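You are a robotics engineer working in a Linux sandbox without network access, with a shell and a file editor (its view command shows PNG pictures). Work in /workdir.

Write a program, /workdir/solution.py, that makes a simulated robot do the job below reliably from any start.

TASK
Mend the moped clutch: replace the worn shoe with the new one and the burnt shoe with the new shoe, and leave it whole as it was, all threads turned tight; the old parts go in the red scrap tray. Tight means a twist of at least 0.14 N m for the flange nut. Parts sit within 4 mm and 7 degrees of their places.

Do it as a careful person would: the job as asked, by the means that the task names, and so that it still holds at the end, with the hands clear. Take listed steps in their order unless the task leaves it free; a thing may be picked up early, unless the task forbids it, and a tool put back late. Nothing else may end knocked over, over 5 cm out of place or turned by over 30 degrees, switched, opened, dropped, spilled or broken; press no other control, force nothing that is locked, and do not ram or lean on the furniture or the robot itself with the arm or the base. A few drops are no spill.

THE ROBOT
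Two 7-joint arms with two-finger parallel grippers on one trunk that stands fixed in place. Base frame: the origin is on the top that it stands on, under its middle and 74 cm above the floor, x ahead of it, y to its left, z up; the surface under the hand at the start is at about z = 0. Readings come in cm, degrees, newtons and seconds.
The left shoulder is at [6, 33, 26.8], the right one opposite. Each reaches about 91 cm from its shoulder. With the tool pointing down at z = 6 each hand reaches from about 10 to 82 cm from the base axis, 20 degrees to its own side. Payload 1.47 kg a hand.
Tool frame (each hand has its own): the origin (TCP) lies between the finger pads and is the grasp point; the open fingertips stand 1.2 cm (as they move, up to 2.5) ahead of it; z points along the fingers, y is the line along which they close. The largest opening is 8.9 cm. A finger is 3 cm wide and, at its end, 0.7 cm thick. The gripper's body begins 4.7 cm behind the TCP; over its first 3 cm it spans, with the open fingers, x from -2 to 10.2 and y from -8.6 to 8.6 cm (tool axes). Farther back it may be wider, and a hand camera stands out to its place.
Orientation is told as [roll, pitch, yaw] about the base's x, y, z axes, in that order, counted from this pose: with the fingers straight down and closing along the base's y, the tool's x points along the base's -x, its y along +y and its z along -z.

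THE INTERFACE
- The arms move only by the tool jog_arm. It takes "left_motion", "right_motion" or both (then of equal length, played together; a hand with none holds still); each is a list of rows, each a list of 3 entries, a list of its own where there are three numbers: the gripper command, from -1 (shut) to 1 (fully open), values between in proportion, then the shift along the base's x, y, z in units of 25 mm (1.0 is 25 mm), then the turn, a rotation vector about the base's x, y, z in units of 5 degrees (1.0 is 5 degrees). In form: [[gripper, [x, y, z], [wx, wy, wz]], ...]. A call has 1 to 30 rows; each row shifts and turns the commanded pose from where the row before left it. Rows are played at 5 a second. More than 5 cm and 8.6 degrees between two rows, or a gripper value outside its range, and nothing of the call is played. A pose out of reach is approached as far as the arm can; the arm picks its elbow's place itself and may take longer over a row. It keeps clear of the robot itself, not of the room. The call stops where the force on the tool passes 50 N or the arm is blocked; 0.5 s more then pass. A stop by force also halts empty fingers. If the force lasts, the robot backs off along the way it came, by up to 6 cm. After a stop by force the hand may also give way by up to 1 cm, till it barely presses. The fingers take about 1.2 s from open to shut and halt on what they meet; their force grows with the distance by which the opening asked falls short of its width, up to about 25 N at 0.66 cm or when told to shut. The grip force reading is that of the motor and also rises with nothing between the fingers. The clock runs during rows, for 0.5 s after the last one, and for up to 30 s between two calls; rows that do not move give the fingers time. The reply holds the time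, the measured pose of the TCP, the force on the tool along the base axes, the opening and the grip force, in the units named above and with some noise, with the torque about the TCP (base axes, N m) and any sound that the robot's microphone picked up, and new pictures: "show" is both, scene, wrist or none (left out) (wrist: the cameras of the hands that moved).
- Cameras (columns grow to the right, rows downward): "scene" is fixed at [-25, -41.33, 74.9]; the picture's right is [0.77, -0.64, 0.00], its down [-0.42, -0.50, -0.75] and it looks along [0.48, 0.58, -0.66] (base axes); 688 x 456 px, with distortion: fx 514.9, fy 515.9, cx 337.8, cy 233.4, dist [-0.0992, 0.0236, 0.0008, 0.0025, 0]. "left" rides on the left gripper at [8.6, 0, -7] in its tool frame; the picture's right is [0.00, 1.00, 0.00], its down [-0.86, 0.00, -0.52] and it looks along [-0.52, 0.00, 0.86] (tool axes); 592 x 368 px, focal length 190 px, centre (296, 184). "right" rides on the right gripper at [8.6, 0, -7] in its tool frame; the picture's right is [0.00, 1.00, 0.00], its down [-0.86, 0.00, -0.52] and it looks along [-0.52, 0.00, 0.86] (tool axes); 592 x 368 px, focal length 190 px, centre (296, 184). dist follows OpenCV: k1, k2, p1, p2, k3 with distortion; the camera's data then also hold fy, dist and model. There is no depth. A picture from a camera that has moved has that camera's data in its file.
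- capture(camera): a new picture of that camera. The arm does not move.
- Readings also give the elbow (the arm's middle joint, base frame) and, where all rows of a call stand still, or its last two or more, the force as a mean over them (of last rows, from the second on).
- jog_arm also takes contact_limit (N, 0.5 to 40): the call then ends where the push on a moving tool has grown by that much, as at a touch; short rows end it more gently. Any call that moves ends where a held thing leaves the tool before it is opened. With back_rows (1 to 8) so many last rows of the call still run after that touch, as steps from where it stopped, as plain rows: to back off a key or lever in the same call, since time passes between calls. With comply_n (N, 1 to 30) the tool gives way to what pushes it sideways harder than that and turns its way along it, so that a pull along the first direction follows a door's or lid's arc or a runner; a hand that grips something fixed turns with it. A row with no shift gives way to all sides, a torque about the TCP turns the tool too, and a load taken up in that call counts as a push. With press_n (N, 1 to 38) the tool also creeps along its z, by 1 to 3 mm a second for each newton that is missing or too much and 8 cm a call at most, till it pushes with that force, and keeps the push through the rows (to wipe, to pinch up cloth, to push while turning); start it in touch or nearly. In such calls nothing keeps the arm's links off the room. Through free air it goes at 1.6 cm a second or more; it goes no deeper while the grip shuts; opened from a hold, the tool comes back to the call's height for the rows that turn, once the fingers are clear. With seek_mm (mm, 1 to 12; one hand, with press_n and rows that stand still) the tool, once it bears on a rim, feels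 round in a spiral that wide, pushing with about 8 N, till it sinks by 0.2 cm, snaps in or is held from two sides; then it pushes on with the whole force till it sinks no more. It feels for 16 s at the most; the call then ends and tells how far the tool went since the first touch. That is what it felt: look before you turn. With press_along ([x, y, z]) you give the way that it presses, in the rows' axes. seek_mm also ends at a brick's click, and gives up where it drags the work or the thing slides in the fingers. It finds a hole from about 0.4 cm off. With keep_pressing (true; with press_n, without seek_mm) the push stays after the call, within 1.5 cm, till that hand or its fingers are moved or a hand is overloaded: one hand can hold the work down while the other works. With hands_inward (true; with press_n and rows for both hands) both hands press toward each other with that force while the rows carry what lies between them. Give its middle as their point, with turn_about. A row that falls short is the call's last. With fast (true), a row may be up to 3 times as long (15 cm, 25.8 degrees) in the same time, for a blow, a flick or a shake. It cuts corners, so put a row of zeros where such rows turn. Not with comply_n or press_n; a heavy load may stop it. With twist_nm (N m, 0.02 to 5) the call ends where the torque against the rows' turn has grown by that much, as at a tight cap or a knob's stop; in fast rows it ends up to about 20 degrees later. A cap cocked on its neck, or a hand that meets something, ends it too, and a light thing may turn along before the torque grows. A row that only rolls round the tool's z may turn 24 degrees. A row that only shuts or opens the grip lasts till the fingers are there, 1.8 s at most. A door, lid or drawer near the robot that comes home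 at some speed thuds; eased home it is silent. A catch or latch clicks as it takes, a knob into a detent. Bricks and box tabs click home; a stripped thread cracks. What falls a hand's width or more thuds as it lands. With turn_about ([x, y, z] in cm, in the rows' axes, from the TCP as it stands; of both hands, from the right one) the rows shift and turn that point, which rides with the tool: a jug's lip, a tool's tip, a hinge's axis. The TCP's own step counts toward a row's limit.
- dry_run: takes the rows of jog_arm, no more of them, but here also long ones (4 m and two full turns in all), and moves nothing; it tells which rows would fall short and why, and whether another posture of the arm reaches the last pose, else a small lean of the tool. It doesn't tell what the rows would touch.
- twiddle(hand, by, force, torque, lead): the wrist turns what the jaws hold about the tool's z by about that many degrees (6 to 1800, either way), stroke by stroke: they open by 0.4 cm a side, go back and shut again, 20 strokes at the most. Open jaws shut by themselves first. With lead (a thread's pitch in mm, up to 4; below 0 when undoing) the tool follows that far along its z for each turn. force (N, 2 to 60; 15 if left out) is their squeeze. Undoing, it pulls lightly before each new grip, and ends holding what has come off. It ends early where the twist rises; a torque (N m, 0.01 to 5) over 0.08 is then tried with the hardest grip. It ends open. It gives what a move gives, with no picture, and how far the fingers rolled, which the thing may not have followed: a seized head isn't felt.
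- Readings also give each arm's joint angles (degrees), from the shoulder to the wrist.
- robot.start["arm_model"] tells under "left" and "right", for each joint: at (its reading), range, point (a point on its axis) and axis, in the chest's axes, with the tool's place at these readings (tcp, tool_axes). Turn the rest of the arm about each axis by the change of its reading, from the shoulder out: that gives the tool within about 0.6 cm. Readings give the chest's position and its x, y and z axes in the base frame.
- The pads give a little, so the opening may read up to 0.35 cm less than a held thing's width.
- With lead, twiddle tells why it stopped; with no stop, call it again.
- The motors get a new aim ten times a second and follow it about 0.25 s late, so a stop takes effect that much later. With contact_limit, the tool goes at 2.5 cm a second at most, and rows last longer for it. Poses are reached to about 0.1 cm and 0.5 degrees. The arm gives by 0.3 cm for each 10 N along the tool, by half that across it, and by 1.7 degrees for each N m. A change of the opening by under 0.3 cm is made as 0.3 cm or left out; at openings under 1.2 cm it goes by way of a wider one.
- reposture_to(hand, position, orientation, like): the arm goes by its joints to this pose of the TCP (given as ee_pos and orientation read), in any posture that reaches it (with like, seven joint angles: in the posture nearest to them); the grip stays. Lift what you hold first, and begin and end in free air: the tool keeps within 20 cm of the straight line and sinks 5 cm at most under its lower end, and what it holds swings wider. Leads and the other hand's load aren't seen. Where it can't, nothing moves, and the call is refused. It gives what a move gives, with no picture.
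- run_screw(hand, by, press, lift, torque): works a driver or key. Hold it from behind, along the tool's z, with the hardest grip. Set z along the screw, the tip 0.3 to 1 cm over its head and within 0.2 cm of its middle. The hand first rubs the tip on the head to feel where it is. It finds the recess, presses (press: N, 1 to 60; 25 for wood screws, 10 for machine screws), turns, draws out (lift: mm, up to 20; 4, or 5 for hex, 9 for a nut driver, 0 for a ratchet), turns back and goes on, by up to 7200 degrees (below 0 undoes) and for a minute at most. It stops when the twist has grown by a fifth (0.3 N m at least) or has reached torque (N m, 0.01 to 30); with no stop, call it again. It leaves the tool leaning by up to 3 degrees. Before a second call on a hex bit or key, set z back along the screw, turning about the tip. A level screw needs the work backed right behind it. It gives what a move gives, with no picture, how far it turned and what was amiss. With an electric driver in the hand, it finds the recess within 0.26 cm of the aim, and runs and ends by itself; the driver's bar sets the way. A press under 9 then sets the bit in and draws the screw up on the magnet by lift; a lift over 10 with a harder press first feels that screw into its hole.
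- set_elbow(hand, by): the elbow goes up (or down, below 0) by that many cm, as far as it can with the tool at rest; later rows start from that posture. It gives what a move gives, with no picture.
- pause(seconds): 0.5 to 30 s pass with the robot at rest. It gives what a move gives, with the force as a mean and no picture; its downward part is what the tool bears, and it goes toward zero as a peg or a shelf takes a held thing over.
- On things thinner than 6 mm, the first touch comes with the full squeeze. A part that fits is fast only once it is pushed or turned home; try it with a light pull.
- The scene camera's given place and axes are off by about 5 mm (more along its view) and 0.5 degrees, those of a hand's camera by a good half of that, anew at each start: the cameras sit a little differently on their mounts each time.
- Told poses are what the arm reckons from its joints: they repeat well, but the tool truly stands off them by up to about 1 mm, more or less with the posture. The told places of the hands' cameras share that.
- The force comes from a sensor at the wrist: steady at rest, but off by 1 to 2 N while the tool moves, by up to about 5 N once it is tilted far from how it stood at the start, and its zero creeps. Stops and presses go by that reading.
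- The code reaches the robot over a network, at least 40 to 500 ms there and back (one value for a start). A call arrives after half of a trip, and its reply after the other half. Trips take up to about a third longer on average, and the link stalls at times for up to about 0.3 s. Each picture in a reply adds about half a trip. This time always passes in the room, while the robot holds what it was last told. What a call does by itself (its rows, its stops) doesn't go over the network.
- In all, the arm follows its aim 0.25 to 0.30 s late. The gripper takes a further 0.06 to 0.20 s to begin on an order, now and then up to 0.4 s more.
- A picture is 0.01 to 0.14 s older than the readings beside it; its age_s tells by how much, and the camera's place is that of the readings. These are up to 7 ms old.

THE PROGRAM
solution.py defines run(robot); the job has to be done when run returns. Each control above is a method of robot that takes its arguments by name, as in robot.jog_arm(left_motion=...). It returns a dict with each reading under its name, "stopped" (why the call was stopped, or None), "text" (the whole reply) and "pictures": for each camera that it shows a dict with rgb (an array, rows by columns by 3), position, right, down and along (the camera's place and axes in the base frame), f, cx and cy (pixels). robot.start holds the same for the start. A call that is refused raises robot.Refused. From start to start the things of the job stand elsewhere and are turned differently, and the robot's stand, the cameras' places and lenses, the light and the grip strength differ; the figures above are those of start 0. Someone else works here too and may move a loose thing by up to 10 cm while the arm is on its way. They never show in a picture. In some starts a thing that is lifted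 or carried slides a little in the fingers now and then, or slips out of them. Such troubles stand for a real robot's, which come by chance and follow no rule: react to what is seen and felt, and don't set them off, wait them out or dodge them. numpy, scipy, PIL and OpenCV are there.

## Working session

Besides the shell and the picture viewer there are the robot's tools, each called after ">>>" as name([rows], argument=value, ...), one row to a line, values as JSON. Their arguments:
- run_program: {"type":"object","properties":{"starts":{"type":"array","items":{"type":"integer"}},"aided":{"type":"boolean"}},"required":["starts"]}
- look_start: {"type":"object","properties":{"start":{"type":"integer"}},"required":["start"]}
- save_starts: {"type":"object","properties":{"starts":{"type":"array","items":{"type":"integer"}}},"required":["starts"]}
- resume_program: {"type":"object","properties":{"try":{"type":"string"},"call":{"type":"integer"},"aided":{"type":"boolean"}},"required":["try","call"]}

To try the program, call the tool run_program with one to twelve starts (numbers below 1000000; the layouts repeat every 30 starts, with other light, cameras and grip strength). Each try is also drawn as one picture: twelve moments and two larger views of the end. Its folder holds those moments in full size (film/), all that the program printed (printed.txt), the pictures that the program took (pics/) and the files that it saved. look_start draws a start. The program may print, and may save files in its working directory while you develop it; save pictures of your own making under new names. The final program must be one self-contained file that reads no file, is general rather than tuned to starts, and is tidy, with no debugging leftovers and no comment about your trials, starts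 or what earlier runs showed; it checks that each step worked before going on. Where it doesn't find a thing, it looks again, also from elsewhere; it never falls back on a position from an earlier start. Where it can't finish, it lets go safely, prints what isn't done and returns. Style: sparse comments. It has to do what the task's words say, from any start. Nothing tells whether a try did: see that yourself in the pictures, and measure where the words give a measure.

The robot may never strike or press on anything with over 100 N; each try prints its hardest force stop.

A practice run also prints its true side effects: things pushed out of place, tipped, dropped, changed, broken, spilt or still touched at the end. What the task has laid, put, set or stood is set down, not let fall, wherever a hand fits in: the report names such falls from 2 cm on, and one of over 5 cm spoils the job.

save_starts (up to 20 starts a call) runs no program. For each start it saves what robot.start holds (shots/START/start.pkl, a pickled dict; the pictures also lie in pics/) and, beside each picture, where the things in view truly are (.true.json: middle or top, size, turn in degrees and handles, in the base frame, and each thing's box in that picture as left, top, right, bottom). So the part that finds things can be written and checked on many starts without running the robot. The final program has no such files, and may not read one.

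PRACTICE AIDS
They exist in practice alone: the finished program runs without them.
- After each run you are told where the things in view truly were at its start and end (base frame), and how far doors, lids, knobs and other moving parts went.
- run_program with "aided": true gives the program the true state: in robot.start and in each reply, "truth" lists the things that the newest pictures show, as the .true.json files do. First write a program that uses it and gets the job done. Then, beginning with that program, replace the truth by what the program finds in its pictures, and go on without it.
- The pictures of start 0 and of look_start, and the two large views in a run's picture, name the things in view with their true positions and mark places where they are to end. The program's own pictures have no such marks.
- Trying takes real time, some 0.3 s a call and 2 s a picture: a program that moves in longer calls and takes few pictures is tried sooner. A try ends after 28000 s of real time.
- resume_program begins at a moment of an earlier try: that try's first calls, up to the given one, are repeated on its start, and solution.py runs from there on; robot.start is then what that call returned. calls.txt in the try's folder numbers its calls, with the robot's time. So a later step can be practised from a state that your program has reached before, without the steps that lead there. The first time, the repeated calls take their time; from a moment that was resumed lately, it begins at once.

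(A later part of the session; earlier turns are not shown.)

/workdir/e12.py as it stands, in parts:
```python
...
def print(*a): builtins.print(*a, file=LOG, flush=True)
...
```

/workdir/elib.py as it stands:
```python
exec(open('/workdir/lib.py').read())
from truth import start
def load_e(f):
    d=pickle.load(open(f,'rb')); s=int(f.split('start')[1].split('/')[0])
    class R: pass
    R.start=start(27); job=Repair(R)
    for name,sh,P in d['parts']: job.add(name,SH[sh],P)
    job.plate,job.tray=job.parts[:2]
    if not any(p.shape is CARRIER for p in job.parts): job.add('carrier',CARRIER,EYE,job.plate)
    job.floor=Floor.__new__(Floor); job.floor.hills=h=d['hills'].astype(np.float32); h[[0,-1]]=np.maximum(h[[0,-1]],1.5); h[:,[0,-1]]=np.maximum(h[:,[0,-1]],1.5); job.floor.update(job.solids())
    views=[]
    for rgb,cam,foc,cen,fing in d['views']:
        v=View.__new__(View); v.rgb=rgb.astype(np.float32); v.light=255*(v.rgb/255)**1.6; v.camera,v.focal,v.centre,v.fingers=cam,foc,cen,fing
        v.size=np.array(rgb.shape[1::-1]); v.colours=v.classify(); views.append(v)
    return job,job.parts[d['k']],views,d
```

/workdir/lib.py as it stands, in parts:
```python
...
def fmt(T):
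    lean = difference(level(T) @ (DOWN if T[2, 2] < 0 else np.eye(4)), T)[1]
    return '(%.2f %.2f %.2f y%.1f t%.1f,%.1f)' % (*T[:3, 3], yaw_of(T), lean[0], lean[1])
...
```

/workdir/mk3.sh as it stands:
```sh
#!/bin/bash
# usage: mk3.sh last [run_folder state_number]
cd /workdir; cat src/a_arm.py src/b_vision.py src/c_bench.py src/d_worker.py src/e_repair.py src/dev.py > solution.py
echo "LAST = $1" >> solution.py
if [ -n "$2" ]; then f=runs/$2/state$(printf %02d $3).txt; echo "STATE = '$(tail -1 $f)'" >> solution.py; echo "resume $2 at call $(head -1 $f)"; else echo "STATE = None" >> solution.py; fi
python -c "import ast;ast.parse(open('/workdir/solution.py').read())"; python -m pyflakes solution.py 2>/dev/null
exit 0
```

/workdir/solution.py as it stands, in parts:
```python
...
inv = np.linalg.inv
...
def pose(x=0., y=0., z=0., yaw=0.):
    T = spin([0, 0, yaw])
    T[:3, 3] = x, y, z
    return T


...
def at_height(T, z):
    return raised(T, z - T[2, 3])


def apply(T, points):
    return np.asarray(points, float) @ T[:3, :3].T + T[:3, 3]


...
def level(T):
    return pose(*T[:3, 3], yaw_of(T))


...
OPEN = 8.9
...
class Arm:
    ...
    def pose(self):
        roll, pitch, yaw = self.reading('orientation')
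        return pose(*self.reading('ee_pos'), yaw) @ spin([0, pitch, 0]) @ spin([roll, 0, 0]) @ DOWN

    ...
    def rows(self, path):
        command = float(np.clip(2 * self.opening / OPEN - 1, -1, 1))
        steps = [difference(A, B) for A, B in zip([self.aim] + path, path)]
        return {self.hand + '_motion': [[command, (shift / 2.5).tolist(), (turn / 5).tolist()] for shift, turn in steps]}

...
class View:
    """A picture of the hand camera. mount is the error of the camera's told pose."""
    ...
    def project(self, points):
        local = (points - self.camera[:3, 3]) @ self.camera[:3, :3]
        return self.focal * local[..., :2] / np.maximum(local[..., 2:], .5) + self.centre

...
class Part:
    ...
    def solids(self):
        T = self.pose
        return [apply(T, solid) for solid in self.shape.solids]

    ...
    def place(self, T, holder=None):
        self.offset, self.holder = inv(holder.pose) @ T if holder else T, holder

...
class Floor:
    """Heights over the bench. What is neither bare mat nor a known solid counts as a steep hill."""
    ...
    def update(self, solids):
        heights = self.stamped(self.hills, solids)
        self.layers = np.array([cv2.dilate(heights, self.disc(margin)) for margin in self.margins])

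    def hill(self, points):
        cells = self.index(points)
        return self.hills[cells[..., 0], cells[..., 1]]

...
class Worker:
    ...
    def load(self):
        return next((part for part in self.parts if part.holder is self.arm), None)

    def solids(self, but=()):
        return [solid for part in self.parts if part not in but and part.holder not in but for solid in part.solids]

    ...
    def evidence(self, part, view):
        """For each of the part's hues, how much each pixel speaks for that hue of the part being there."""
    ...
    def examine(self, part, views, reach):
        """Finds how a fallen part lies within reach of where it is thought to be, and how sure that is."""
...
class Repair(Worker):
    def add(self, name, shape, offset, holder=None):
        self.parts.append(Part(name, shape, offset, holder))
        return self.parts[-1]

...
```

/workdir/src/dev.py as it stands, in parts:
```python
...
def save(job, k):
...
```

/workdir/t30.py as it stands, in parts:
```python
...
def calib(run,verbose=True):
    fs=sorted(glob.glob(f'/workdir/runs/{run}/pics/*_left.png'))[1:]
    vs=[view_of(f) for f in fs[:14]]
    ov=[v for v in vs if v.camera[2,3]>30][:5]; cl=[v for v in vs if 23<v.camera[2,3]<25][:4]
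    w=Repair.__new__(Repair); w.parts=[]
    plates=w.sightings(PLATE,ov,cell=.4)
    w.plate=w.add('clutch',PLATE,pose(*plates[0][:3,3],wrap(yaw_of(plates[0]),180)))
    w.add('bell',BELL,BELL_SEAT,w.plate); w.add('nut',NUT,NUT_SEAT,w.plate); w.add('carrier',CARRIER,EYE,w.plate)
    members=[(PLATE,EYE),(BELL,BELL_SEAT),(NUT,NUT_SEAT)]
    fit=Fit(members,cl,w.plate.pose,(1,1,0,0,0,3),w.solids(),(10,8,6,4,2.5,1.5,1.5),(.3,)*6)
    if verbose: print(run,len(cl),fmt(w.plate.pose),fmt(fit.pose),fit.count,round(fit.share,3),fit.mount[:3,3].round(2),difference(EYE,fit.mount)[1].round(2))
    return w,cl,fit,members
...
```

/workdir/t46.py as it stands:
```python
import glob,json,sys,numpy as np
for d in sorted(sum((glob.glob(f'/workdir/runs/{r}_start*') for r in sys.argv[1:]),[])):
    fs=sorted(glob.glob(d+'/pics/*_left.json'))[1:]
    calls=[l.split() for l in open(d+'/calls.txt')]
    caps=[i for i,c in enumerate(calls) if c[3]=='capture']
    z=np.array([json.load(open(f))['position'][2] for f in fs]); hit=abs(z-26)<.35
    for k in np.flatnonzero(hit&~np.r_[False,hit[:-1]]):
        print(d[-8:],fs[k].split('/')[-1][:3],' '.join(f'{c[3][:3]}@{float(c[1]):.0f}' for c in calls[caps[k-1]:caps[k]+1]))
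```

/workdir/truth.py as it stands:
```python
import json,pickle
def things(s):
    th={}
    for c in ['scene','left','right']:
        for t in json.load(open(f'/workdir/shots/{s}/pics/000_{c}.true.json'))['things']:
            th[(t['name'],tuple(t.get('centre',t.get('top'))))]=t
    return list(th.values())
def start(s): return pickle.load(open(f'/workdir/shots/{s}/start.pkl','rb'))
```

View /workdir/v/a.png

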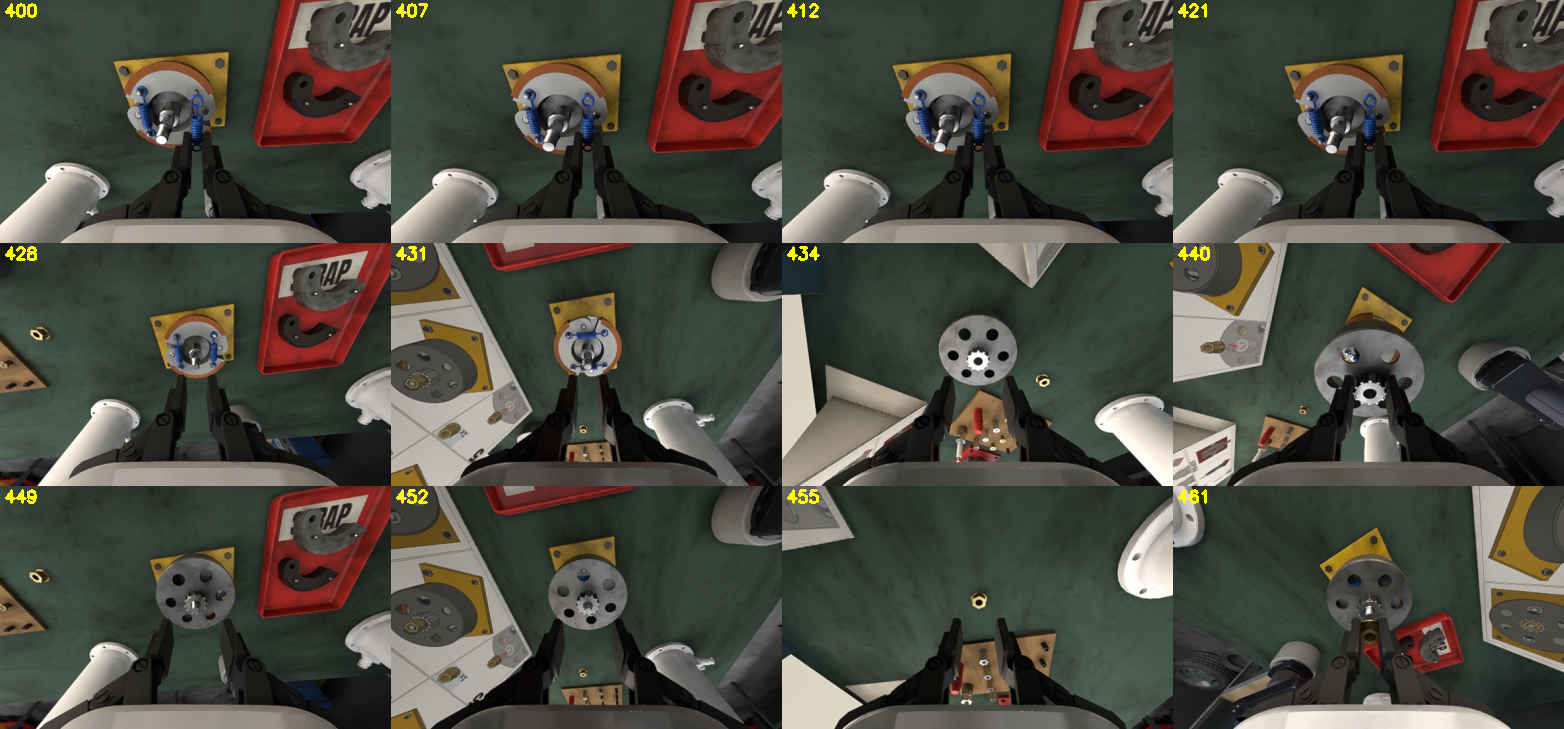

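>>> run_program(starts=[324,325,326,327,328,329])

```text
start 324: the program ran to its end; ended at 972 s after 382 calls; force stops 0; side effects: none; picture: runs/056_start324/film.png
truly, at the start (base frame, cm): new shoe middle [13.0, 21.6, 1.4], turned -173.0 degrees; new shoe middle [30.3, 21.2, 1.4], turned -130.0 degrees; blue shoe spring middle [19.7, 10.7, 5.9], turned 175.0 degrees; blue shoe spring middle [19.3, 5.3, 5.9], turned 175.0 degrees; clutch bell middle [19.5, 8.0, 6.1], turned -90.0 degrees; flange nut middle [19.5, 8.0, 9.3], turned -90.0 degrees; worn shoe middle [21.4, 7.8, 4.9], turned -90.0 degrees; burnt shoe middle [17.6, 8.2, 4.9], turned 90.0 degrees; red scrap tray top [20.5, -11.5, 0.4], turned -90.0 degrees; clutch leaflet middle [50.5, 8.6, 13.3], turned -89.0 degrees; red plug cap middle [31.4, 48.8, 3.4], turned -90.0 degrees; long head nut middle [26.0, 45.6, 2.1], turned -90.0 degrees; thick washer middle [20.8, 45.6, 2.1], turned -90.0 degrees; long head nut middle [26.0, 50.0, 2.1], turned -90.0 degrees; thick washer middle [20.8, 50.0, 2.1], turned -90.0 degrees; new spark plug middle [31.4, 56.6, 4.7], turned -90.0 degrees
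truly, at the end (base frame, cm): new shoe middle [17.6, 8.2, 4.9], turned 90.0 degrees; new shoe middle [21.4, 7.8, 4.9], turned -90.0 degrees; blue shoe spring middle [19.7, 10.7, 5.9], turned 175.0 degrees; blue shoe spring middle [19.3, 5.3, 5.9], turned 174.0 degrees; clutch bell middle [19.5, 8.0, 6.1], turned -90.0 degrees; flange nut middle [19.5, 8.0, 9.3], turned -95.0 degrees; worn shoe middle [24.8, -12.3, 1.8], turned 90.0 degrees; burnt shoe middle [18.2, -12.8, 1.8], turned 136.0 degrees; red scrap tray top [20.5, -11.5, 0.4], turned -90.0 degrees; red scrap tray middle [20.5, -11.5, 1.3], turned -90.0 degrees; clutch leaflet middle [50.5, 8.6, 13.3], turned -89.0 degrees; thick washer middle [20.8, 45.6, 2.1], turned -90.0 degrees; long head nut middle [26.0, 45.6, 2.1], turned -90.0 degrees
The clutch has both new shoes, its nut is tight, and the old shoes are in the tray.

start 325: the program ran to its end; ended at 1167 s after 455 calls; force stops 0; side effects: none; picture: runs/056_start325/film.png
truly, at the start (base frame, cm): new shoe middle [17.9, 19.1, 1.4], turned -27.0 degrees; new shoe middle [32.2, 18.0, 1.4], turned 102.0 degrees; blue shoe spring middle [29.3, -9.7, 5.9], turned 175.0 degrees; clutch bell middle [29.5, -7.0, 6.1], turned -90.0 degrees; flange nut middle [29.5, -7.0, 9.3], turned -90.0 degrees; worn shoe middle [31.4, -7.2, 4.9], turned -90.0 degrees; burnt shoe middle [27.6, -6.8, 4.9], turned 90.0 degrees; red scrap tray top [30.5, -26.5, 0.4], turned -90.0 degrees; red scrap tray middle [30.5, -26.5, 1.3], turned -90.0 degrees; clutch leaflet middle [56.8, -0.1, 13.3], turned -91.0 degrees
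truly, at the end (base frame, cm): new shoe middle [27.6, -6.8, 4.9], turned 90.0 degrees; new shoe middle [31.4, -7.1, 4.9], turned -89.0 degrees; blue shoe spring middle [29.7, -4.3, 5.9], turned 176.0 degrees; blue shoe spring middle [29.3, -9.7, 5.9], turned 176.0 degrees; clutch bell middle [29.5, -7.0, 6.1], turned -90.0 degrees; flange nut middle [29.5, -7.0, 9.3], turned -97.0 degrees; worn shoe middle [33.5, -26.8, 1.8], turned -61.0 degrees; burnt shoe middle [28.2, -26.9, 1.8], turned 135.0 degrees; red scrap tray top [30.5, -26.5, 0.4], turned -90.0 degrees; red scrap tray middle [30.5, -26.5, 1.3], turned -90.0 degrees; clutch leaflet middle [56.8, -0.1, 13.3], turned -91.0 degrees; thick washer middle [30.8, 30.6, 2.1], turned -90.0 degrees; hollow dowel middle [25.6, 30.6, 1.6], turned -90.0 degrees; long head nut middle [36.0, 30.6, 2.1], turned -90.0 degrees
The clutch has both new shoes, its nut is tight, and the old shoes are in the tray.

start 326: the program ran to its end; ended at 1303 s after 506 calls; force stops 0; side effects: none; picture: runs/056_start326/film.png
truly, at the start (base frame, cm): new shoe middle [18.8, 40.4, 1.4], turned -138.0 degrees; new shoe middle [33.7, 33.2, 1.4], turned -18.0 degrees; blue shoe spring middle [24.7, 15.7, 5.9], turned 175.0 degrees; blue shoe spring middle [24.3, 10.3, 5.9], turned 175.0 degrees; clutch bell middle [24.5, 13.0, 6.1], turned -90.0 degrees; flange nut middle [24.5, 13.0, 9.3], turned -90.0 degrees; worn shoe middle [26.4, 12.8, 4.9], turned -90.0 degrees; burnt shoe middle [22.5, 13.2, 4.9], turned 90.0 degrees; red scrap tray top [25.5, -6.5, 0.4], turned -90.0 degrees; red plug cap middle [36.4, 53.8, 3.4], turned -90.0 degrees; new spark plug middle [36.4, 61.6, 4.7], turned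 -90.0 degrees; long head nut middle [31.0, 50.6, 2.1], turned -90.0 degrees; long head nut middle [31.0, 55.0, 2.1], turned -90.0 degrees; long head nut middle [31.0, 59.4, 2.1], turned -90.0 degrees; thick washer middle [25.8, 50.6, 2.1], turned -90.0 degrees; thick washer middle [25.8, 55.0, 2.1], turned -90.0 degrees
truly, at the end (base frame, cm): new shoe middle [26.5, 12.8, 4.9], turned -90.0 degrees; new shoe middle [22.6, 13.1, 4.9], turned 91.0 degrees; blue shoe spring middle [24.7, 15.6, 5.9], turned 175.0 degrees; blue shoe spring middle [24.3, 10.2, 5.9], turned 175.0 degrees; clutch bell middle [24.5, 13.0, 6.1], turned -90.0 degrees; flange nut middle [24.5, 13.0, 9.3], turned -97.0 degrees; worn shoe middle [29.8, -6.4, 1.8], turned 88.0 degrees; burnt shoe middle [23.3, -6.1, 1.8], turned 90.0 degrees; red scrap tray top [25.5, -6.5, 0.4], turned -90.0 degrees; red scrap tray middle [25.5, -6.5, 1.3], turned -90.0 degrees; clutch leaflet middle [52.8, 22.3, 13.3], turned -86.0 degrees; thick washer middle [25.8, 50.6, 2.1], turned -90.0 degrees; hollow dowel middle [20.6, 50.6, 1.6], turned -90.0 degrees; long head nut middle [31.0, 50.6, 2.1], turned -90.0 degrees
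The clutch has both new shoes, its nut is tight, and the old shoes are in the tray.

start 327: the program ran to its end; ended at 1370 s after 605 calls; force stops 0; side effects: none; picture: runs/056_start327/film.png
truly, at the start (base frame, cm): new shoe middle [25.2, -1.8, 1.4], turned 154.0 degrees; blue shoe spring middle [14.7, 5.7, 5.9], turned 175.0 degrees; clutch bell middle [14.5, 3.0, 6.1], turned -90.0 degrees; flange nut middle [14.5, 3.0, 9.3], turned -90.0 degrees; worn shoe middle [16.4, 2.8, 4.9], turned -90.0 degrees; burnt shoe middle [12.6, 3.2, 4.9], turned 90.0 degrees; red scrap tray top [15.5, -16.5, 0.4], turned -90.0 degrees; clutch leaflet middle [43.6, 2.9, 13.3], turned -86.0 degrees; red plug cap middle [26.4, 43.8, 3.4], turned -90.0 degrees; long head nut middle [21.0, 40.6, 2.1], turned -90.0 degrees; red scrap tray middle [15.5, -16.5, 1.3], turned -90.0 degrees
truly, at the end (base frame, cm): new shoe middle [12.5, 3.2, 4.9], turned 90.0 degrees; new shoe middle [16.4, 2.8, 4.9], turned -90.0 degrees; blue shoe spring middle [14.7, 5.7, 5.9], turned 174.0 degrees; blue shoe spring middle [14.2, 0.3, 5.9], turned 175.0 degrees; clutch bell middle [14.5, 3.0, 6.1], turned -90.0 degrees; flange nut middle [14.5, 3.0, 9.3], turned -94.0 degrees; worn shoe middle [20.3, -16.8, 1.8], turned 135.0 degrees; burnt shoe middle [13.0, -16.0, 1.8], turned 121.0 degrees; red scrap tray top [15.5, -16.5, 0.4], turned -90.0 degrees; red scrap tray middle [15.5, -16.5, 1.3], turned -90.0 degrees; clutch leaflet middle [45.4, 2.8, 13.3], turned -91.0 degrees; hollow dowel middle [10.6, 40.6, 1.6], turned -90.0 degrees
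The clutch has both new shoes, its nut is tight, and the old shoes are in the tray.

start 328: the program ran to its end; ended at 1022 s after 442 calls; force stops 0; side effects: none; picture: runs/056_start328/film.png
truly, at the start (base frame, cm): new shoe middle [8.3, 15.0, 1.4], turned 17.0 degrees; new shoe middle [33.4, 16.8, 1.4], turned -49.0 degrees; blue shoe spring middle [29.7, 5.7, 5.9], turned 175.0 degrees; blue shoe spring middle [29.3, 0.3, 5.9], turned 175.0 degrees; clutch bell middle [29.5, 3.0, 6.1], turned -90.0 degrees; flange nut middle [29.5, 3.0, 9.3], turned -90.0 degrees; worn shoe middle [31.4, 2.8, 4.9], turned -90.0 degrees; burnt shoe middle [27.6, 3.2, 4.9], turned 90.0 degrees; red scrap tray top [30.5, -16.5, 0.4], turned -90.0 degrees; red scrap tray middle [30.5, -16.5, 1.3], turned -90.0 degrees; clutch leaflet middle [61.7, 2.2, 13.3], turned -93.0 degrees; long head nut middle [36.0, 40.6, 2.1], turned -90.0 degrees; thick washer middle [30.8, 40.6, 2.1], turned -90.0 degrees; red plug cap middle [41.4, 43.8, 3.4], turned -90.0 degrees; hollow dowel middle [25.6, 40.6, 1.6], turned -90.0 degrees; long head nut middle [36.0, 45.0, 2.1], turned -90.0 degrees
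truly, at the end (base frame, cm): new shoe middle [31.4, 2.9, 4.9], turned -89.0 degrees; new shoe middle [27.6, 3.1, 4.9], turned 90.0 degrees; blue shoe spring middle [29.7, 5.7, 5.9], turned 176.0 degrees; blue shoe spring middle [29.3, 0.3, 5.9], turned 176.0 degrees; clutch bell middle [29.5, 3.0, 6.1], turned -92.0 degrees; flange nut middle [29.5, 3.0, 9.3], turned -94.0 degrees; worn shoe middle [35.4, -17.2, 1.8], turned 90.0 degrees; burnt shoe middle [29.3, -16.3, 1.8], turned 90.0 degrees; red scrap tray top [30.5, -16.5, 0.4], turned -90.0 degrees; red scrap tray middle [30.5, -16.5, 1.3], turned -90.0 degrees; clutch leaflet middle [61.7, 2.2, 13.3], turned -93.0 degrees; long head nut middle [36.0, 40.6, 2.1], turned -90.0 degrees
The clutch has both new shoes, its nut is tight, and the old shoes are in the tray.

start 329: the program ran to its end; ended at 1084 s after 418 calls; force stops 0; side effects: none; picture: runs/056_start329/film.png
truly, at the start (base frame, cm): new shoe middle [24.6, 17.5, 1.4], turned 12.0 degrees; new shoe middle [38.0, 16.3, 1.4], turned -99.0 degrees; blue shoe spring middle [29.7, 5.7, 5.9], turned 175.0 degrees; blue shoe spring middle [29.3, 0.3, 5.9], turned 175.0 degrees; clutch bell middle [29.5, 3.0, 6.1], turned -90.0 degrees; flange nut middle [29.5, 3.0, 9.3], turned -90.0 degrees; worn shoe middle [31.4, 2.8, 4.9], turned -90.0 degrees; burnt shoe middle [27.6, 3.2, 4.9], turned 90.0 degrees; red scrap tray top [30.5, -16.5, 0.4], turned -90.0 degrees; clutch leaflet middle [58.6, 11.0, 13.3], turned -83.0 degrees; red scrap tray middle [30.5, -16.5, 1.3], turned -90.0 degrees; long head nut middle [36.0, 40.6, 2.1], turned -90.0 degrees; red plug cap middle [41.4, 43.8, 3.4], turned -90.0 degrees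; thick washer middle [30.8, 40.6, 2.1], turned -90.0 degrees; long head nut middle [36.0, 45.0, 2.1], turned -90.0 degrees; hollow dowel middle [25.6, 40.6, 1.6], turned -90.0 degrees
truly, at the end (base frame, cm): new shoe middle [27.5, 3.2, 4.9], turned 90.0 degrees; new shoe middle [31.4, 2.9, 4.9], turned -89.0 degrees; blue shoe spring middle [29.7, 5.7, 5.9], turned 176.0 degrees; blue shoe spring middle [29.2, 0.3, 5.9], turned 175.0 degrees; clutch bell middle [29.5, 3.0, 6.1], turned -89.0 degrees; flange nut middle [29.5, 3.0, 9.3], turned -96.0 degrees; worn shoe middle [34.9, -17.3, 1.8], turned 90.0 degrees; burnt shoe middle [28.9, -16.3, 1.8], turned 90.0 degrees; red scrap tray top [30.5, -16.5, 0.4], turned -90.0 degrees; red scrap tray middle [30.5, -16.5, 1.3], turned -90.0 degrees; clutch leaflet middle [58.6, 11.0, 13.3], turned -83.0 degrees
The clutch has both new shoes, its nut is tight, and the old shoes are in the tray.
```

```bash
cd /workdir; python t46.py 056; cat t43.py | head -30; ls runs/056_start327/film
```

```text
start324 279 cap@578 jog@580 jog@584 jog@586 dry@587 jog@588 jog@589 jog@592 dry@592 jog@594 cap@594
start325 141 cap@364 jog@366 jog@370 jog@372 jog@375 jog@376 jog@378 dry@379 jog@385 cap@385
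start325 185 cap@426 dry@439 jog@445 jog@447 jog@451 jog@453 jog@455 dry@457 jog@458 jog@460 jog@462 dry@462 jog@468 cap@468
start325 226 cap@509 dry@520 jog@524 jog@526 jog@527 jog@531 jog@533 jog@535 jog@536 jog@539 dry@539 jog@544 cap@544
start326 083 cap@266 jog@268 jog@272 jog@274 jog@279 dry@280 jog@283 jog@285 jog@286 dry@287 jog@292 cap@292
start326 123 cap@332 dry@346 jog@352 jog@354 jog@358 jog@359 jog@361 jog@363 dry@363 jog@370 cap@370
start326 168 cap@411 dry@425 jog@431 jog@433 jog@434 jog@436 jog@437 jog@438 jog@440 jog@441 jog@443 jog@445 dry@446 jog@451 cap@452
start326 214 cap@493 dry@506 jog@512 jog@514 jog@518 jog@520 jog@522 dry@523 jog@526 jog@528 jog@530 jog@532 jog@534 jog@536 dry@537 jog@543 cap@544
start327 262 cap@558 jog@560 jog@562 jog@564 jog@565 jog@567 jog@568 jog@569 dry@570 dry@571 dry@571 dry@572 dry@572 dry@572 jog@574 cap@574
start327 336 cap@689 dry@690 jog@692 jog@694 jog@698 jog@700 jog@702 jog@704 jog@705 dry@706 jog@707 cap@708
start328 413 cap@732 dry@735 jog@742 jog@743 jog@745 jog@748 jog@750 jog@752 jog@754 dry@754 jog@756 rep@757 rep@759 dry@759 jog@766 jog@768 cap@768
start329 284 cap@624 jog@626 dry@627 jog@629 cap@629
start329 329 cap@670 dry@684 jog@690 jog@692 jog@696 jog@698 jog@700 dry@701 jog@704 jog@706 jog@709 jog@711 jog@713 jog@716 dry@716 jog@721 cap@721
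import pickle,glob,sys,re
for run in sys.argv[1:]:
    last={}
    for f in sorted(glob.glob(run+'/c*.pkl'),key=lambda f:int(re.search(r'c(\d+).pkl',f)[1])):
        tr=pickle.load(open(f,'rb'))[5] or []; n=int(re.search(r'c(\d+).pkl',f)[1])
        for t in tr:
            if t['name'] in('clutch leaflet','wooden peg board','red scrap tray') and 'centre' in t:
                k=t['name']
                if k in last and max(abs(a-b) for a,b in zip(last[k][1],t['centre']))>.15: print(run,k,last[k],'->',n,t['centre'])
                last[k]=(n,t['centre'])
00_0s.png
01_26s.png
02_57s.png
03_226s.png
04_287s.png
05_358s.png
06_473s.png
07_584s.png
08_727s.png
09_903s.png
10_1113s.png
11_1370s.png
```

View /workdir/runs/056_start327/film.png

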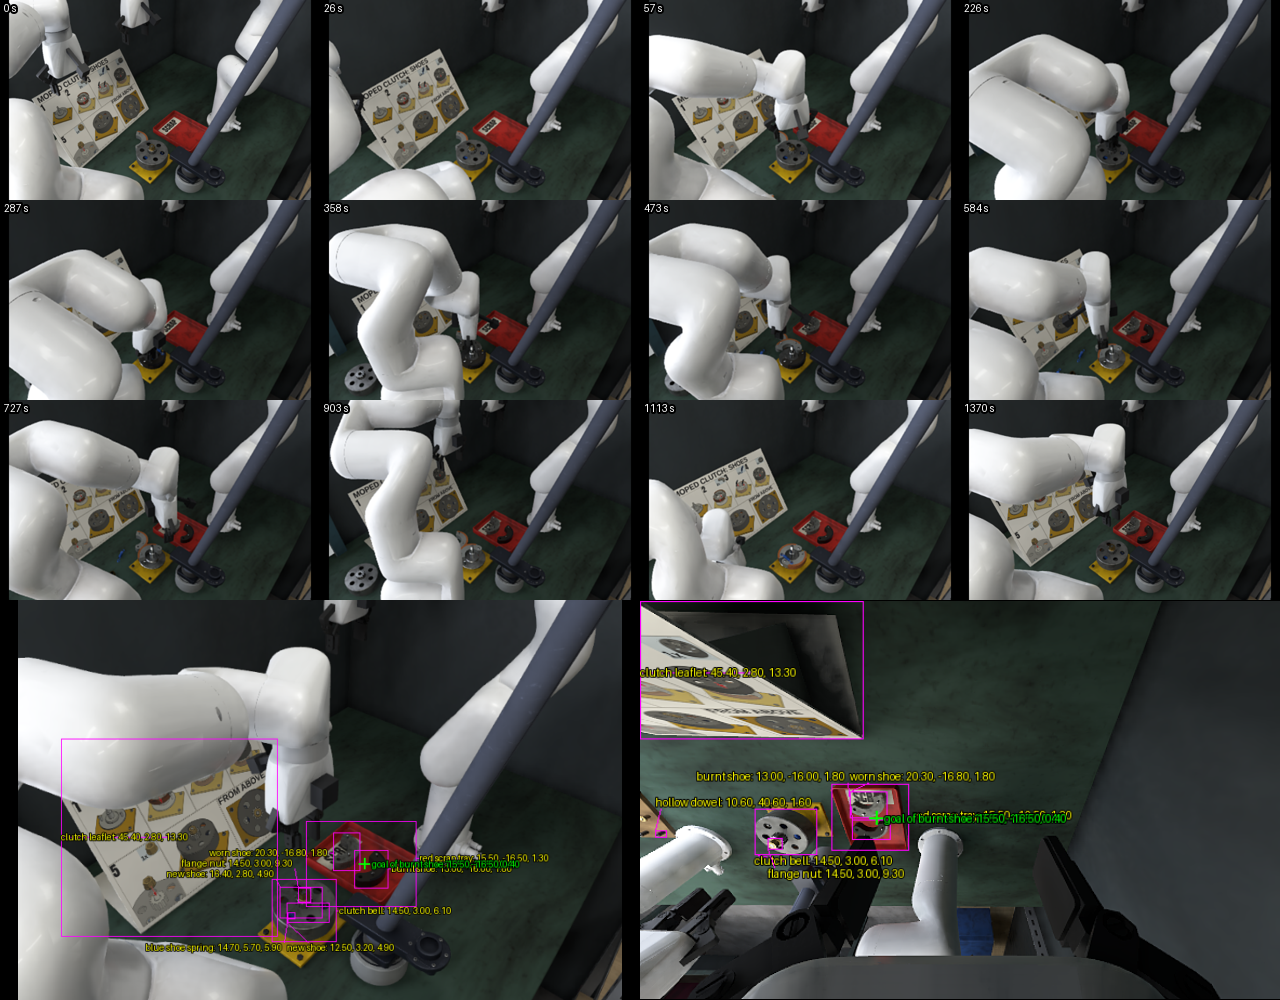

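```bash
cd /workdir; python - <<'EOF'
import glob,cv2,json,numpy as np
d='/workdir/runs/056_start327'
fs=sorted(glob.glob(d+'/pics/*_left.png'))[1:]
calls=[l.split() for l in open(d+'/calls.txt')]; caps=[c for c in calls if c[3]=='capture']
sel=[(f,c) for f,c in zip(fs,caps) if 520<float(c[1])<1050]
print(len(sel), [(f.split('/')[-1][:3],int(float(c[1]))) for f,c in sel])
sel=sel[:8]+sel[8::max(1,(len(sel)-8)//16)][:16]
ims=[]
for f,c in sel:
    im=cv2.resize(cv2.imread(f),None,fx=.45,fy=.45,interpolation=cv2.INTER_AREA); cv2.putText(im,f.split('/')[-1][:3]+' '+c[1],(4,14),0,.5,(0,255,255),1); ims.append(im)
while len(ims)%6: ims.append(ims[0]*0)
cv2.imwrite('/workdir/v/a.png',np.vstack([np.hstack(ims[i:i+6]) for i in range(0,len(ims),6)]))
fr=sorted(glob.glob(d+'/film/*.png')); a=[cv2.imread(f) for f in fr]; print(a[0].shape)
h,w=a[0].shape[:2]
cv2.imwrite('/workdir/v/b.png',np.hstack([cv2.resize(cv2.addWeighted(a[1],.5,a[k],.5,0)[int(.2*h):int(.9*h),int(.12*w):int(.6*w)],(380,370)) for k in (7,8,9,10)]))
EOF
```

```text
57 [('238', 534), ('247', 557), ('262', 574), ('268', 584), ('271', 587), ('274', 591), ('277', 602), ('283', 611), ('287', 614), ('290', 617), ('296', 636), ('299', 640), ('303', 647), ('306', 651), ('309', 653), ('312', 658), ('315', 661), ('318', 664), ('322', 686), ('325', 689), ('336', 707), ('339', 711), ('342', 715), ('345', 719), ('349', 730), ('352', 736), ('355', 739), ('358', 742), ('363', 758), ('366', 761), ('370', 769), ('373', 771), ('376', 775), ('379', 779), ('382', 782), ('385', 785), ('393', 806), ('396', 809), ('415', 833), ('439', 864), ('442', 868), ('445', 872), ('448', 884), ('453', 892), ('456', 895), ('460', 902), ('463', 905), ('466', 908), ('469', 913), ('472', 915), ('475', 918), ('478', 936), ('493', 949), ('506', 976), ('515',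 999), ('524', 1008), ('537', 1042)]
(400, 640, 3)
```

View /workdir/v/a.png

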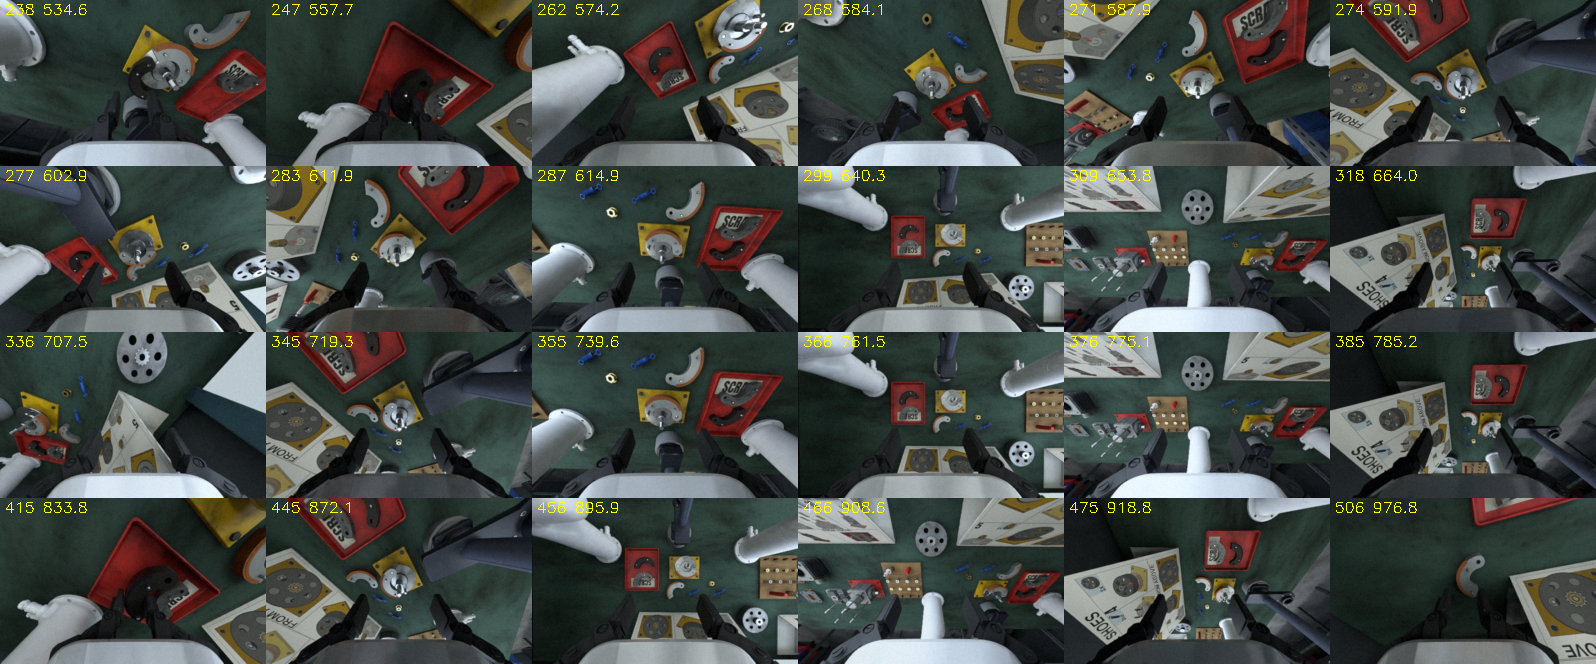

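View /workdir/v/b.png

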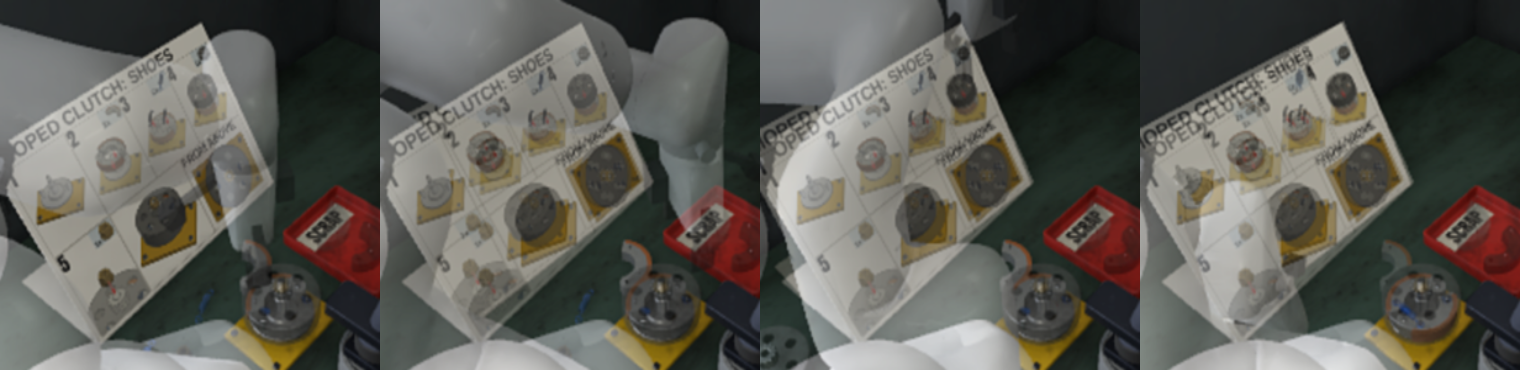

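```bash
cd /workdir; cp solution.py old/final_2.py; ./mk3.sh 9; tail -2 solution.py
```

```text
LAST = 9
STATE = None
```

>>> run_program(starts=[327,357], aided=true)

```text
start 327: the program ran to its end; ended at 595 s after 235 calls; force stops 0; side effects: none; picture: runs/057_start327/film.png
truly, at the start (base frame, cm): new shoe middle [25.2, -1.8, 1.4], turned 154.0 degrees; blue shoe spring middle [14.7, 5.7, 5.9], turned 175.0 degrees; clutch bell middle [14.5, 3.0, 6.1], turned -90.0 degrees; flange nut middle [14.5, 3.0, 9.3], turned -90.0 degrees; worn shoe middle [16.4, 2.8, 4.9], turned -90.0 degrees; burnt shoe middle [12.6, 3.2, 4.9], turned 90.0 degrees; red scrap tray top [15.5, -16.5, 0.4], turned -90.0 degrees; clutch leaflet middle [43.6, 2.9, 13.3], turned -86.0 degrees; red plug cap middle [26.4, 43.8, 3.4], turned -90.0 degrees; long head nut middle [21.0, 40.6, 2.1], turned -90.0 degrees; red scrap tray middle [15.5, -16.5, 1.3], turned -90.0 degrees
truly, at the end (base frame, cm): new shoe middle [25.2, -1.8, 1.4], turned 154.0 degrees; new shoe middle [16.4, 2.9, 4.9], turned -90.0 degrees; blue shoe spring middle [26.0, 8.0, 0.5], turned 115.0 degrees; blue shoe spring middle [34.0, -26.0, 0.5], turned 175.0 degrees; clutch bell middle [38.1, 33.9, 2.5], turned -90.0 degrees; flange nut middle [21.9, 16.0, 0.7], turned -30.0 degrees; worn shoe middle [20.3, -16.8, 1.8], turned 136.0 degrees; burnt shoe middle [13.7, -16.8, 1.8], turned 135.0 degrees; red scrap tray top [15.5, -16.5, 0.4], turned -90.0 degrees; red scrap tray middle [15.5, -16.5, 1.3], turned -90.0 degrees; clutch leaflet middle [43.6, 2.9, 13.3], turned -86.0 degrees
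END

start 357: the program ran to its end; ended at 503 s after 219 calls; force stops 0; side effects: none; picture: runs/057_start357/film.png
truly, at the start (base frame, cm): new shoe middle [25.2, -1.8, 1.4], turned 154.0 degrees; new shoe middle [12.3, 21.4, 1.4], turned 68.0 degrees; blue shoe spring middle [14.3, 0.3, 5.9], turned 175.0 degrees; clutch bell middle [14.5, 3.0, 6.1], turned -90.0 degrees; flange nut middle [14.5, 3.0, 9.3], turned -90.0 degrees; worn shoe middle [16.4, 2.8, 4.9], turned -90.0 degrees; burnt shoe middle [12.6, 3.2, 4.9], turned 90.0 degrees; red scrap tray top [15.5, -16.5, 0.4], turned -90.0 degrees; clutch leaflet middle [43.6, 2.9, 13.3], turned -86.0 degrees; red scrap tray middle [15.5, -16.5, 1.3], turned -90.0 degrees; red plug cap middle [26.4, 43.8, 3.4], turned -90.0 degrees; long head nut middle [21.0, 40.6, 2.1], turned -90.0 degrees
truly, at the end (base frame, cm): new shoe middle [16.4, 2.9, 4.9], turned -89.0 degrees; new shoe middle [12.3, 21.4, 1.4], turned 68.0 degrees; blue shoe spring middle [26.1, 8.0, 0.5], turned 115.0 degrees; blue shoe spring middle [26.0, 20.2, 0.5], turned 115.0 degrees; clutch bell middle [38.1, 34.1, 2.5], turned -89.0 degrees; flange nut middle [21.9, 15.9, 0.7], turned -30.0 degrees; worn shoe middle [20.3, -17.8, 1.8], turned 135.0 degrees; burnt shoe middle [13.3, -16.3, 1.8], turned 90.0 degrees; red scrap tray top [15.5, -16.5, 0.4], turned -90.0 degrees; red scrap tray middle [15.5, -16.5, 1.3], turned -90.0 degrees; clutch leaflet middle [43.6, 2.9, 13.3], turned -86.0 degrees
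END
```

```bash
cd /workdir; tail -2 solution.py; for s in 327 357; do echo == $s; sed -n '/===== 9/,$p' runs/057_start$s/log.txt | cut -c1-170 | tail -22; done
```

```text
LAST = 9
STATE = None
== 327
[211 549]    at (8.21 4.38 16.67 y-159.1 t-0.1,0.1) [ 47. -41.  37. 156.  27.  61.  84.]
[212 550]    reposture [ 66. -36.  19. 156.  13.  61.  95.] [ 64. -35.  21. 157.  14.  57.  94.] None
[213 552]    reposture [ 86. -31.   0. 157.   0.  57. 106.] [ 83. -33.   3. 157.   2.  56. 105.] None
[214 552]    path 5 
[215 554]    at (10.20 7.49 12.26 y-152.6 t0.2,-0.1) [ 78. -35.   3. 166.   2.  49. 107.]
[215 554] approach burnt shoe 26.23 3 3.0 (10.19 7.48 6.26 y-152.4 t0.0,0.0)
[216 554] refit clutch ok n82 0.96 d[-0.02 -0.05 -0.02] r[ 0.  0. -0.]
[216 554] refit burnt shoe ok n82 0.70 d[-0.04 -0.02 -0.  ] r[0.  0.  0.3]
[219 562] gripped burnt shoe 3.0 -0.08 [ 0.  -2.3  0.2]
[221 565]    short:  21: joint 1 at its end (1 is at the shoulder); short by 3.0 cm and 4.
[222 565]    path 39 10 11 12 14 14 15 15 15 15 15 15 15 15 15 15 15 15 15 15 15 15 14 12 10 10 10 10 8 7 7 7 7 7 7 7 7 7 7 7
[224 576]    at (12.05 -17.26 6.58 y-62.1 t0.0,0.0) [  93.   20.  -10.  120.    5.   40. -163.]
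[225 576] held burnt shoe ok n54 0.68 d[ 0.21 -0.1   0.11] r[-0.4  1.4  2.6] (0.00 0.00 -0.00 y0.0 t0.0,0.0)
[225 576] refit scrap tray ok n68 0.97 d[-0.03 -0.    0.  ] r[ 0.   0.  -0.1]
[227 581] set down burnt shoe 0.02 (15.19 -15.55 0.43 y134.8 t-0.1,-0.3) (12.11 -17.35 3.21 y-59.5 t-1.7,-0.7)
[230 584]    path 26 
[231 591]    at (14.52 -17.68 14.02 y143.3 t0.3,-0.1) [120.  19. -42. 114.  15.  53.  33.]
[232 591] refit burnt shoe ok n122 0.94 d[0.01 0.01 0.04] r[-0.1 -0.  -0.1]
[233 593]    lag 4.85 (14.50 -17.71 19.15 y143.1 t0.1,-0.1) [120.  14. -43. 110.  11.  60.  36.]
[234 594]    lag 4.75 (14.49 -17.71 19.25 y143.1 t0.1,-0.1) [120.  14. -43. 110.  11.  60.  36.]
[235 595]    lag 4.76 (14.49 -17.71 19.24 y143.1 t0.2,-0.1) [120.  14. -43. 110.  11.  60.  36.]
[235 595] END real 690
== 357
[194 465] refit clutch ok n87 0.98 d[ 0.05 -0.02  0.  ] r[ 0.  0. -0.]
[194 465] refit burnt shoe ok n82 0.70 d[-0.04 -0.01 -0.  ] r[0.  0.  0.4]
[198 474] gripped burnt shoe 3.0 0.07 [-1.7 -1.4  1.1]
[200 476]    short:  21: the arm would meet the other arm; short by 0.9 cm and 6.0 degrees
[201 476]    short:  20: the arm would meet the other arm; short by 1.1 cm and 10.0 degree
[202 476]    path 7 10 11 12 14 15 16 17
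[203 479]    at (10.08 7.52 16.90 y-151.5 t0.0,0.1) [ 58. -44.  22. 161.  17.  62.  94.]
[204 481]    reposture [ 81. -37.   0. 161.   0.  62. 109.] [ 78. -41.   3. 161.   2.  59. 107.] None
[205 481]    short:  21: the arm would meet the other arm; short by 1.1 cm and 7.0 degrees
[206 481]    short:  17: the arm would meet the other arm; short by 1.4 cm and 12.0 degree
[207 481]    path 26 16 14 12 10 8 7 6 6 6 6 6 6 6 6 6 6 7 7 7 7 7 7 7 7 6 7
[208 488]    at (11.60 -15.28 6.75 y-107.1 t-0.1,-0.1) [ 48.  21.  37. 124. -19.  40. 170.]
[209 488] held burnt shoe ok n63 0.81 d[ 0.22 -0.16  0.04] r[0.  1.6 3.1] (0.00 0.00 0.00 y0.0 t0.0,0.0)
[209 488] refit scrap tray ok n51 1.00 d[ 0.09 -0.    0.  ] r[0. 0. 0.]
[211 492] set down burnt shoe 0.11 (15.18 -16.42 0.50 y90.1 t0.1,0.2) (11.79 -15.58 3.38 y-103.9 t-1.6,0.6)
[214 495]    path 16 
[215 499]    at (14.46 -16.74 14.00 y143.2 t-0.3,0.1) [ 39.  17.  44. 117. -15.  52.  54.]
[216 499] refit burnt shoe ok n123 0.95 d[0.05 0.02 0.  ] r[-0.7 -0.  -0.2]
[217 501]    lag 6.26 (14.42 -16.73 17.74 y143.2 t-0.3,0.1) [ 37.  13.  46. 114. -11.  57.  52.]
[218 502]    lag 6.19 (14.48 -16.72 17.81 y143.2 t-0.2,0.0) [ 37.  13.  46. 114. -11.  57.  51.]
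[219 503]    lag 6.19 (14.40 -16.71 17.81 y143.1 t-0.2,0.1) [ 38.  13.  46. 114. -11.  57.  51.]
[219 503] END real 604
```

```bash
cd /workdir; cp old/final_2.py solution.py; cat lib.py | head -20; cat > t47.py <<'EOF'
exec(open('/workdir/elib.py').read())
import glob,json,zlib,base64
from PIL import Image
st=pickle.loads(zlib.decompress(base64.b64decode(open('runs/057_start327/state09.txt').read().split('\n')[1])))
class R: pass
R.start=start(27); job=Repair(R)
for name,sh,off,seat,grip,holder in st['parts']:
    p=job.add(name,globals()[sh],off); p.holder=None if holder is None else job.parts[holder]
job.plate,job.tray=job.parts[:2]
job.floor=Floor.__new__(Floor); job.floor.hills=st['hills'].astype(np.float32)
mount=st['rest']['camera_error'][1]
part=[p for p in job.parts if p.name=='burnt shoe'][0]; part.place(part.pose)
sp=[p for p in job.parts if p.name=='spring']; print([fmt(p.pose) for p in sp])
sp[1].place(pose(26,20,0,115))
def view(n):
    f=f'runs/056_start327/pics/{n}_left'; d=json.load(open(f+'.json')); d['rgb']=np.array(Image.open(f+'.png').convert('RGB'))
    C=pose(*d['position']); C[:3,:3]=np.transpose([d['right'],d['down'],d['along']])
    K=pose(8.6,0,-7); K[:3,:3]=np.transpose([[0,1,0],[-.857,0,-.515],[-.515,0,.857]])
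    hand=C@inv(K); print('  ',n,fmt(hand)) if n in('262','283','287','290','322','325','336','393','396') else 0
    return View(d,mount,hand,OPEN)
was=at_height(level(part.pose),0)
for name,ns,centre,reach in (('clutch',['268','271','274','277'],job.plate.pose,10),('overviews',['296','299','303','306','309','312','315','318'],was,45)):
    vs=[view(n) for n in ns]; part.place(centre); T,s=job.examine(part,vs,reach); print(name,s,apply(T,part.shape.middle).round(1),fmt(T),job.floor.hill(apply(T,part.shape.middle)))
part.place(was); T2,s=job.examine(part,vs,6); print('near was',s,apply(T2,part.shape.middle).round(1),fmt(T2))
[view(n) for n in ('262','283','287','290','322','325','336','393','396')]
job.floor.update(job.solids(but=[part])); rows=[]
for P in (T,T2):
    c=apply(P,part.shape.middle); row=[]
    for v in vs:
        u=v.project(c[None])[0].astype(int)
        if not((u>0).all() and (u<v.size).all()): continue
        ev=job.evidence(part,v)[0]; out=[]
        for im in (v.rgb.astype(np.uint8).copy(),np.dstack([np.clip(127+127*ev,0,255).astype(np.uint8)]*3)):
            im=cv2.resize(np.pad(im,((200,200),(200,200),(0,0)))[u[1]+160:u[1]+240,u[0]+155:u[0]+245],None,fx=2,fy=2,interpolation=cv2.INTER_CUBIC)
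            for sol in part.shape.solids: cv2.polylines(im,[cv2.convexHull(((v.project(apply(P,sol))-u+[45.5,40.5])*2).astype(np.int32))],True,(0,255,255),1)
            out.append(im)
        row.append(np.vstack(out))
    while len(row)<8: row.append(np.zeros((320,180,3),np.uint8))
    rows.append(np.hstack(row))
Image.fromarray(np.vstack(rows)).save('v/a.png')
EOF
python t47.py
```

```text
import pickle,glob,sys,time,json
for f in ['a_arm','b_vision','c_bench','d_worker','e_repair']: exec(open(f'/workdir/src/{f}.py').read())
def note(*a): pass
def fmt(T):
    lean = difference(level(T) @ (DOWN if T[2, 2] < 0 else np.eye(4)), T)[1]
    return '(%.2f %.2f %.2f y%.1f t%.1f,%.1f)' % (*T[:3, 3], yaw_of(T), lean[0], lean[1])
SH={type(s).__name__:s for s in (CARRIER,PLATE,TRAY,SHOE,OLD_SHOE,SPRING,NUT,BELL)}
['(25.99 7.92 0.00 y-64.7 t0.0,0.0)', '(33.98 -26.08 0.00 y175.0 t0.0,0.0)']
clutch 0.02141504588463893 [14.3  4.   5.6] (14.01 1.34 5.33 y-20.4 t25.4,-26.4) 0.0
overviews 0.4144076424113662 [42.5 25.   4.8] (40.94 24.61 6.86 y-130.4 t71.4,19.9) 0.0
near was 0.36352257662806353 [ 12.4 -16.5   1.3] (14.69 -15.50 0.32 y136.4 t-0.5,-0.4)
   262 (14.80 -15.56 19.01 y-30.1 t0.2,0.1)
   283 (16.40 0.07 15.91 y131.0 t-0.0,0.2)
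   287 (17.36 2.53 15.92 y-176.8 t0.0,0.1)
   290 (16.11 4.79 15.88 y-125.1 t-0.1,-0.0)
   322 (43.83 28.04 16.08 y-114.4 t0.1,0.1)
   325 (41.08 27.93 16.11 y-62.1 t-0.2,-0.1)
   336 (40.78 24.61 18.98 y-63.6 t-0.2,0.1)
   393 (15.45 -16.52 13.00 y175.3 t-0.1,0.4)
   396 (14.42 -14.06 13.01 y-132.6 t-0.1,0.1)
```

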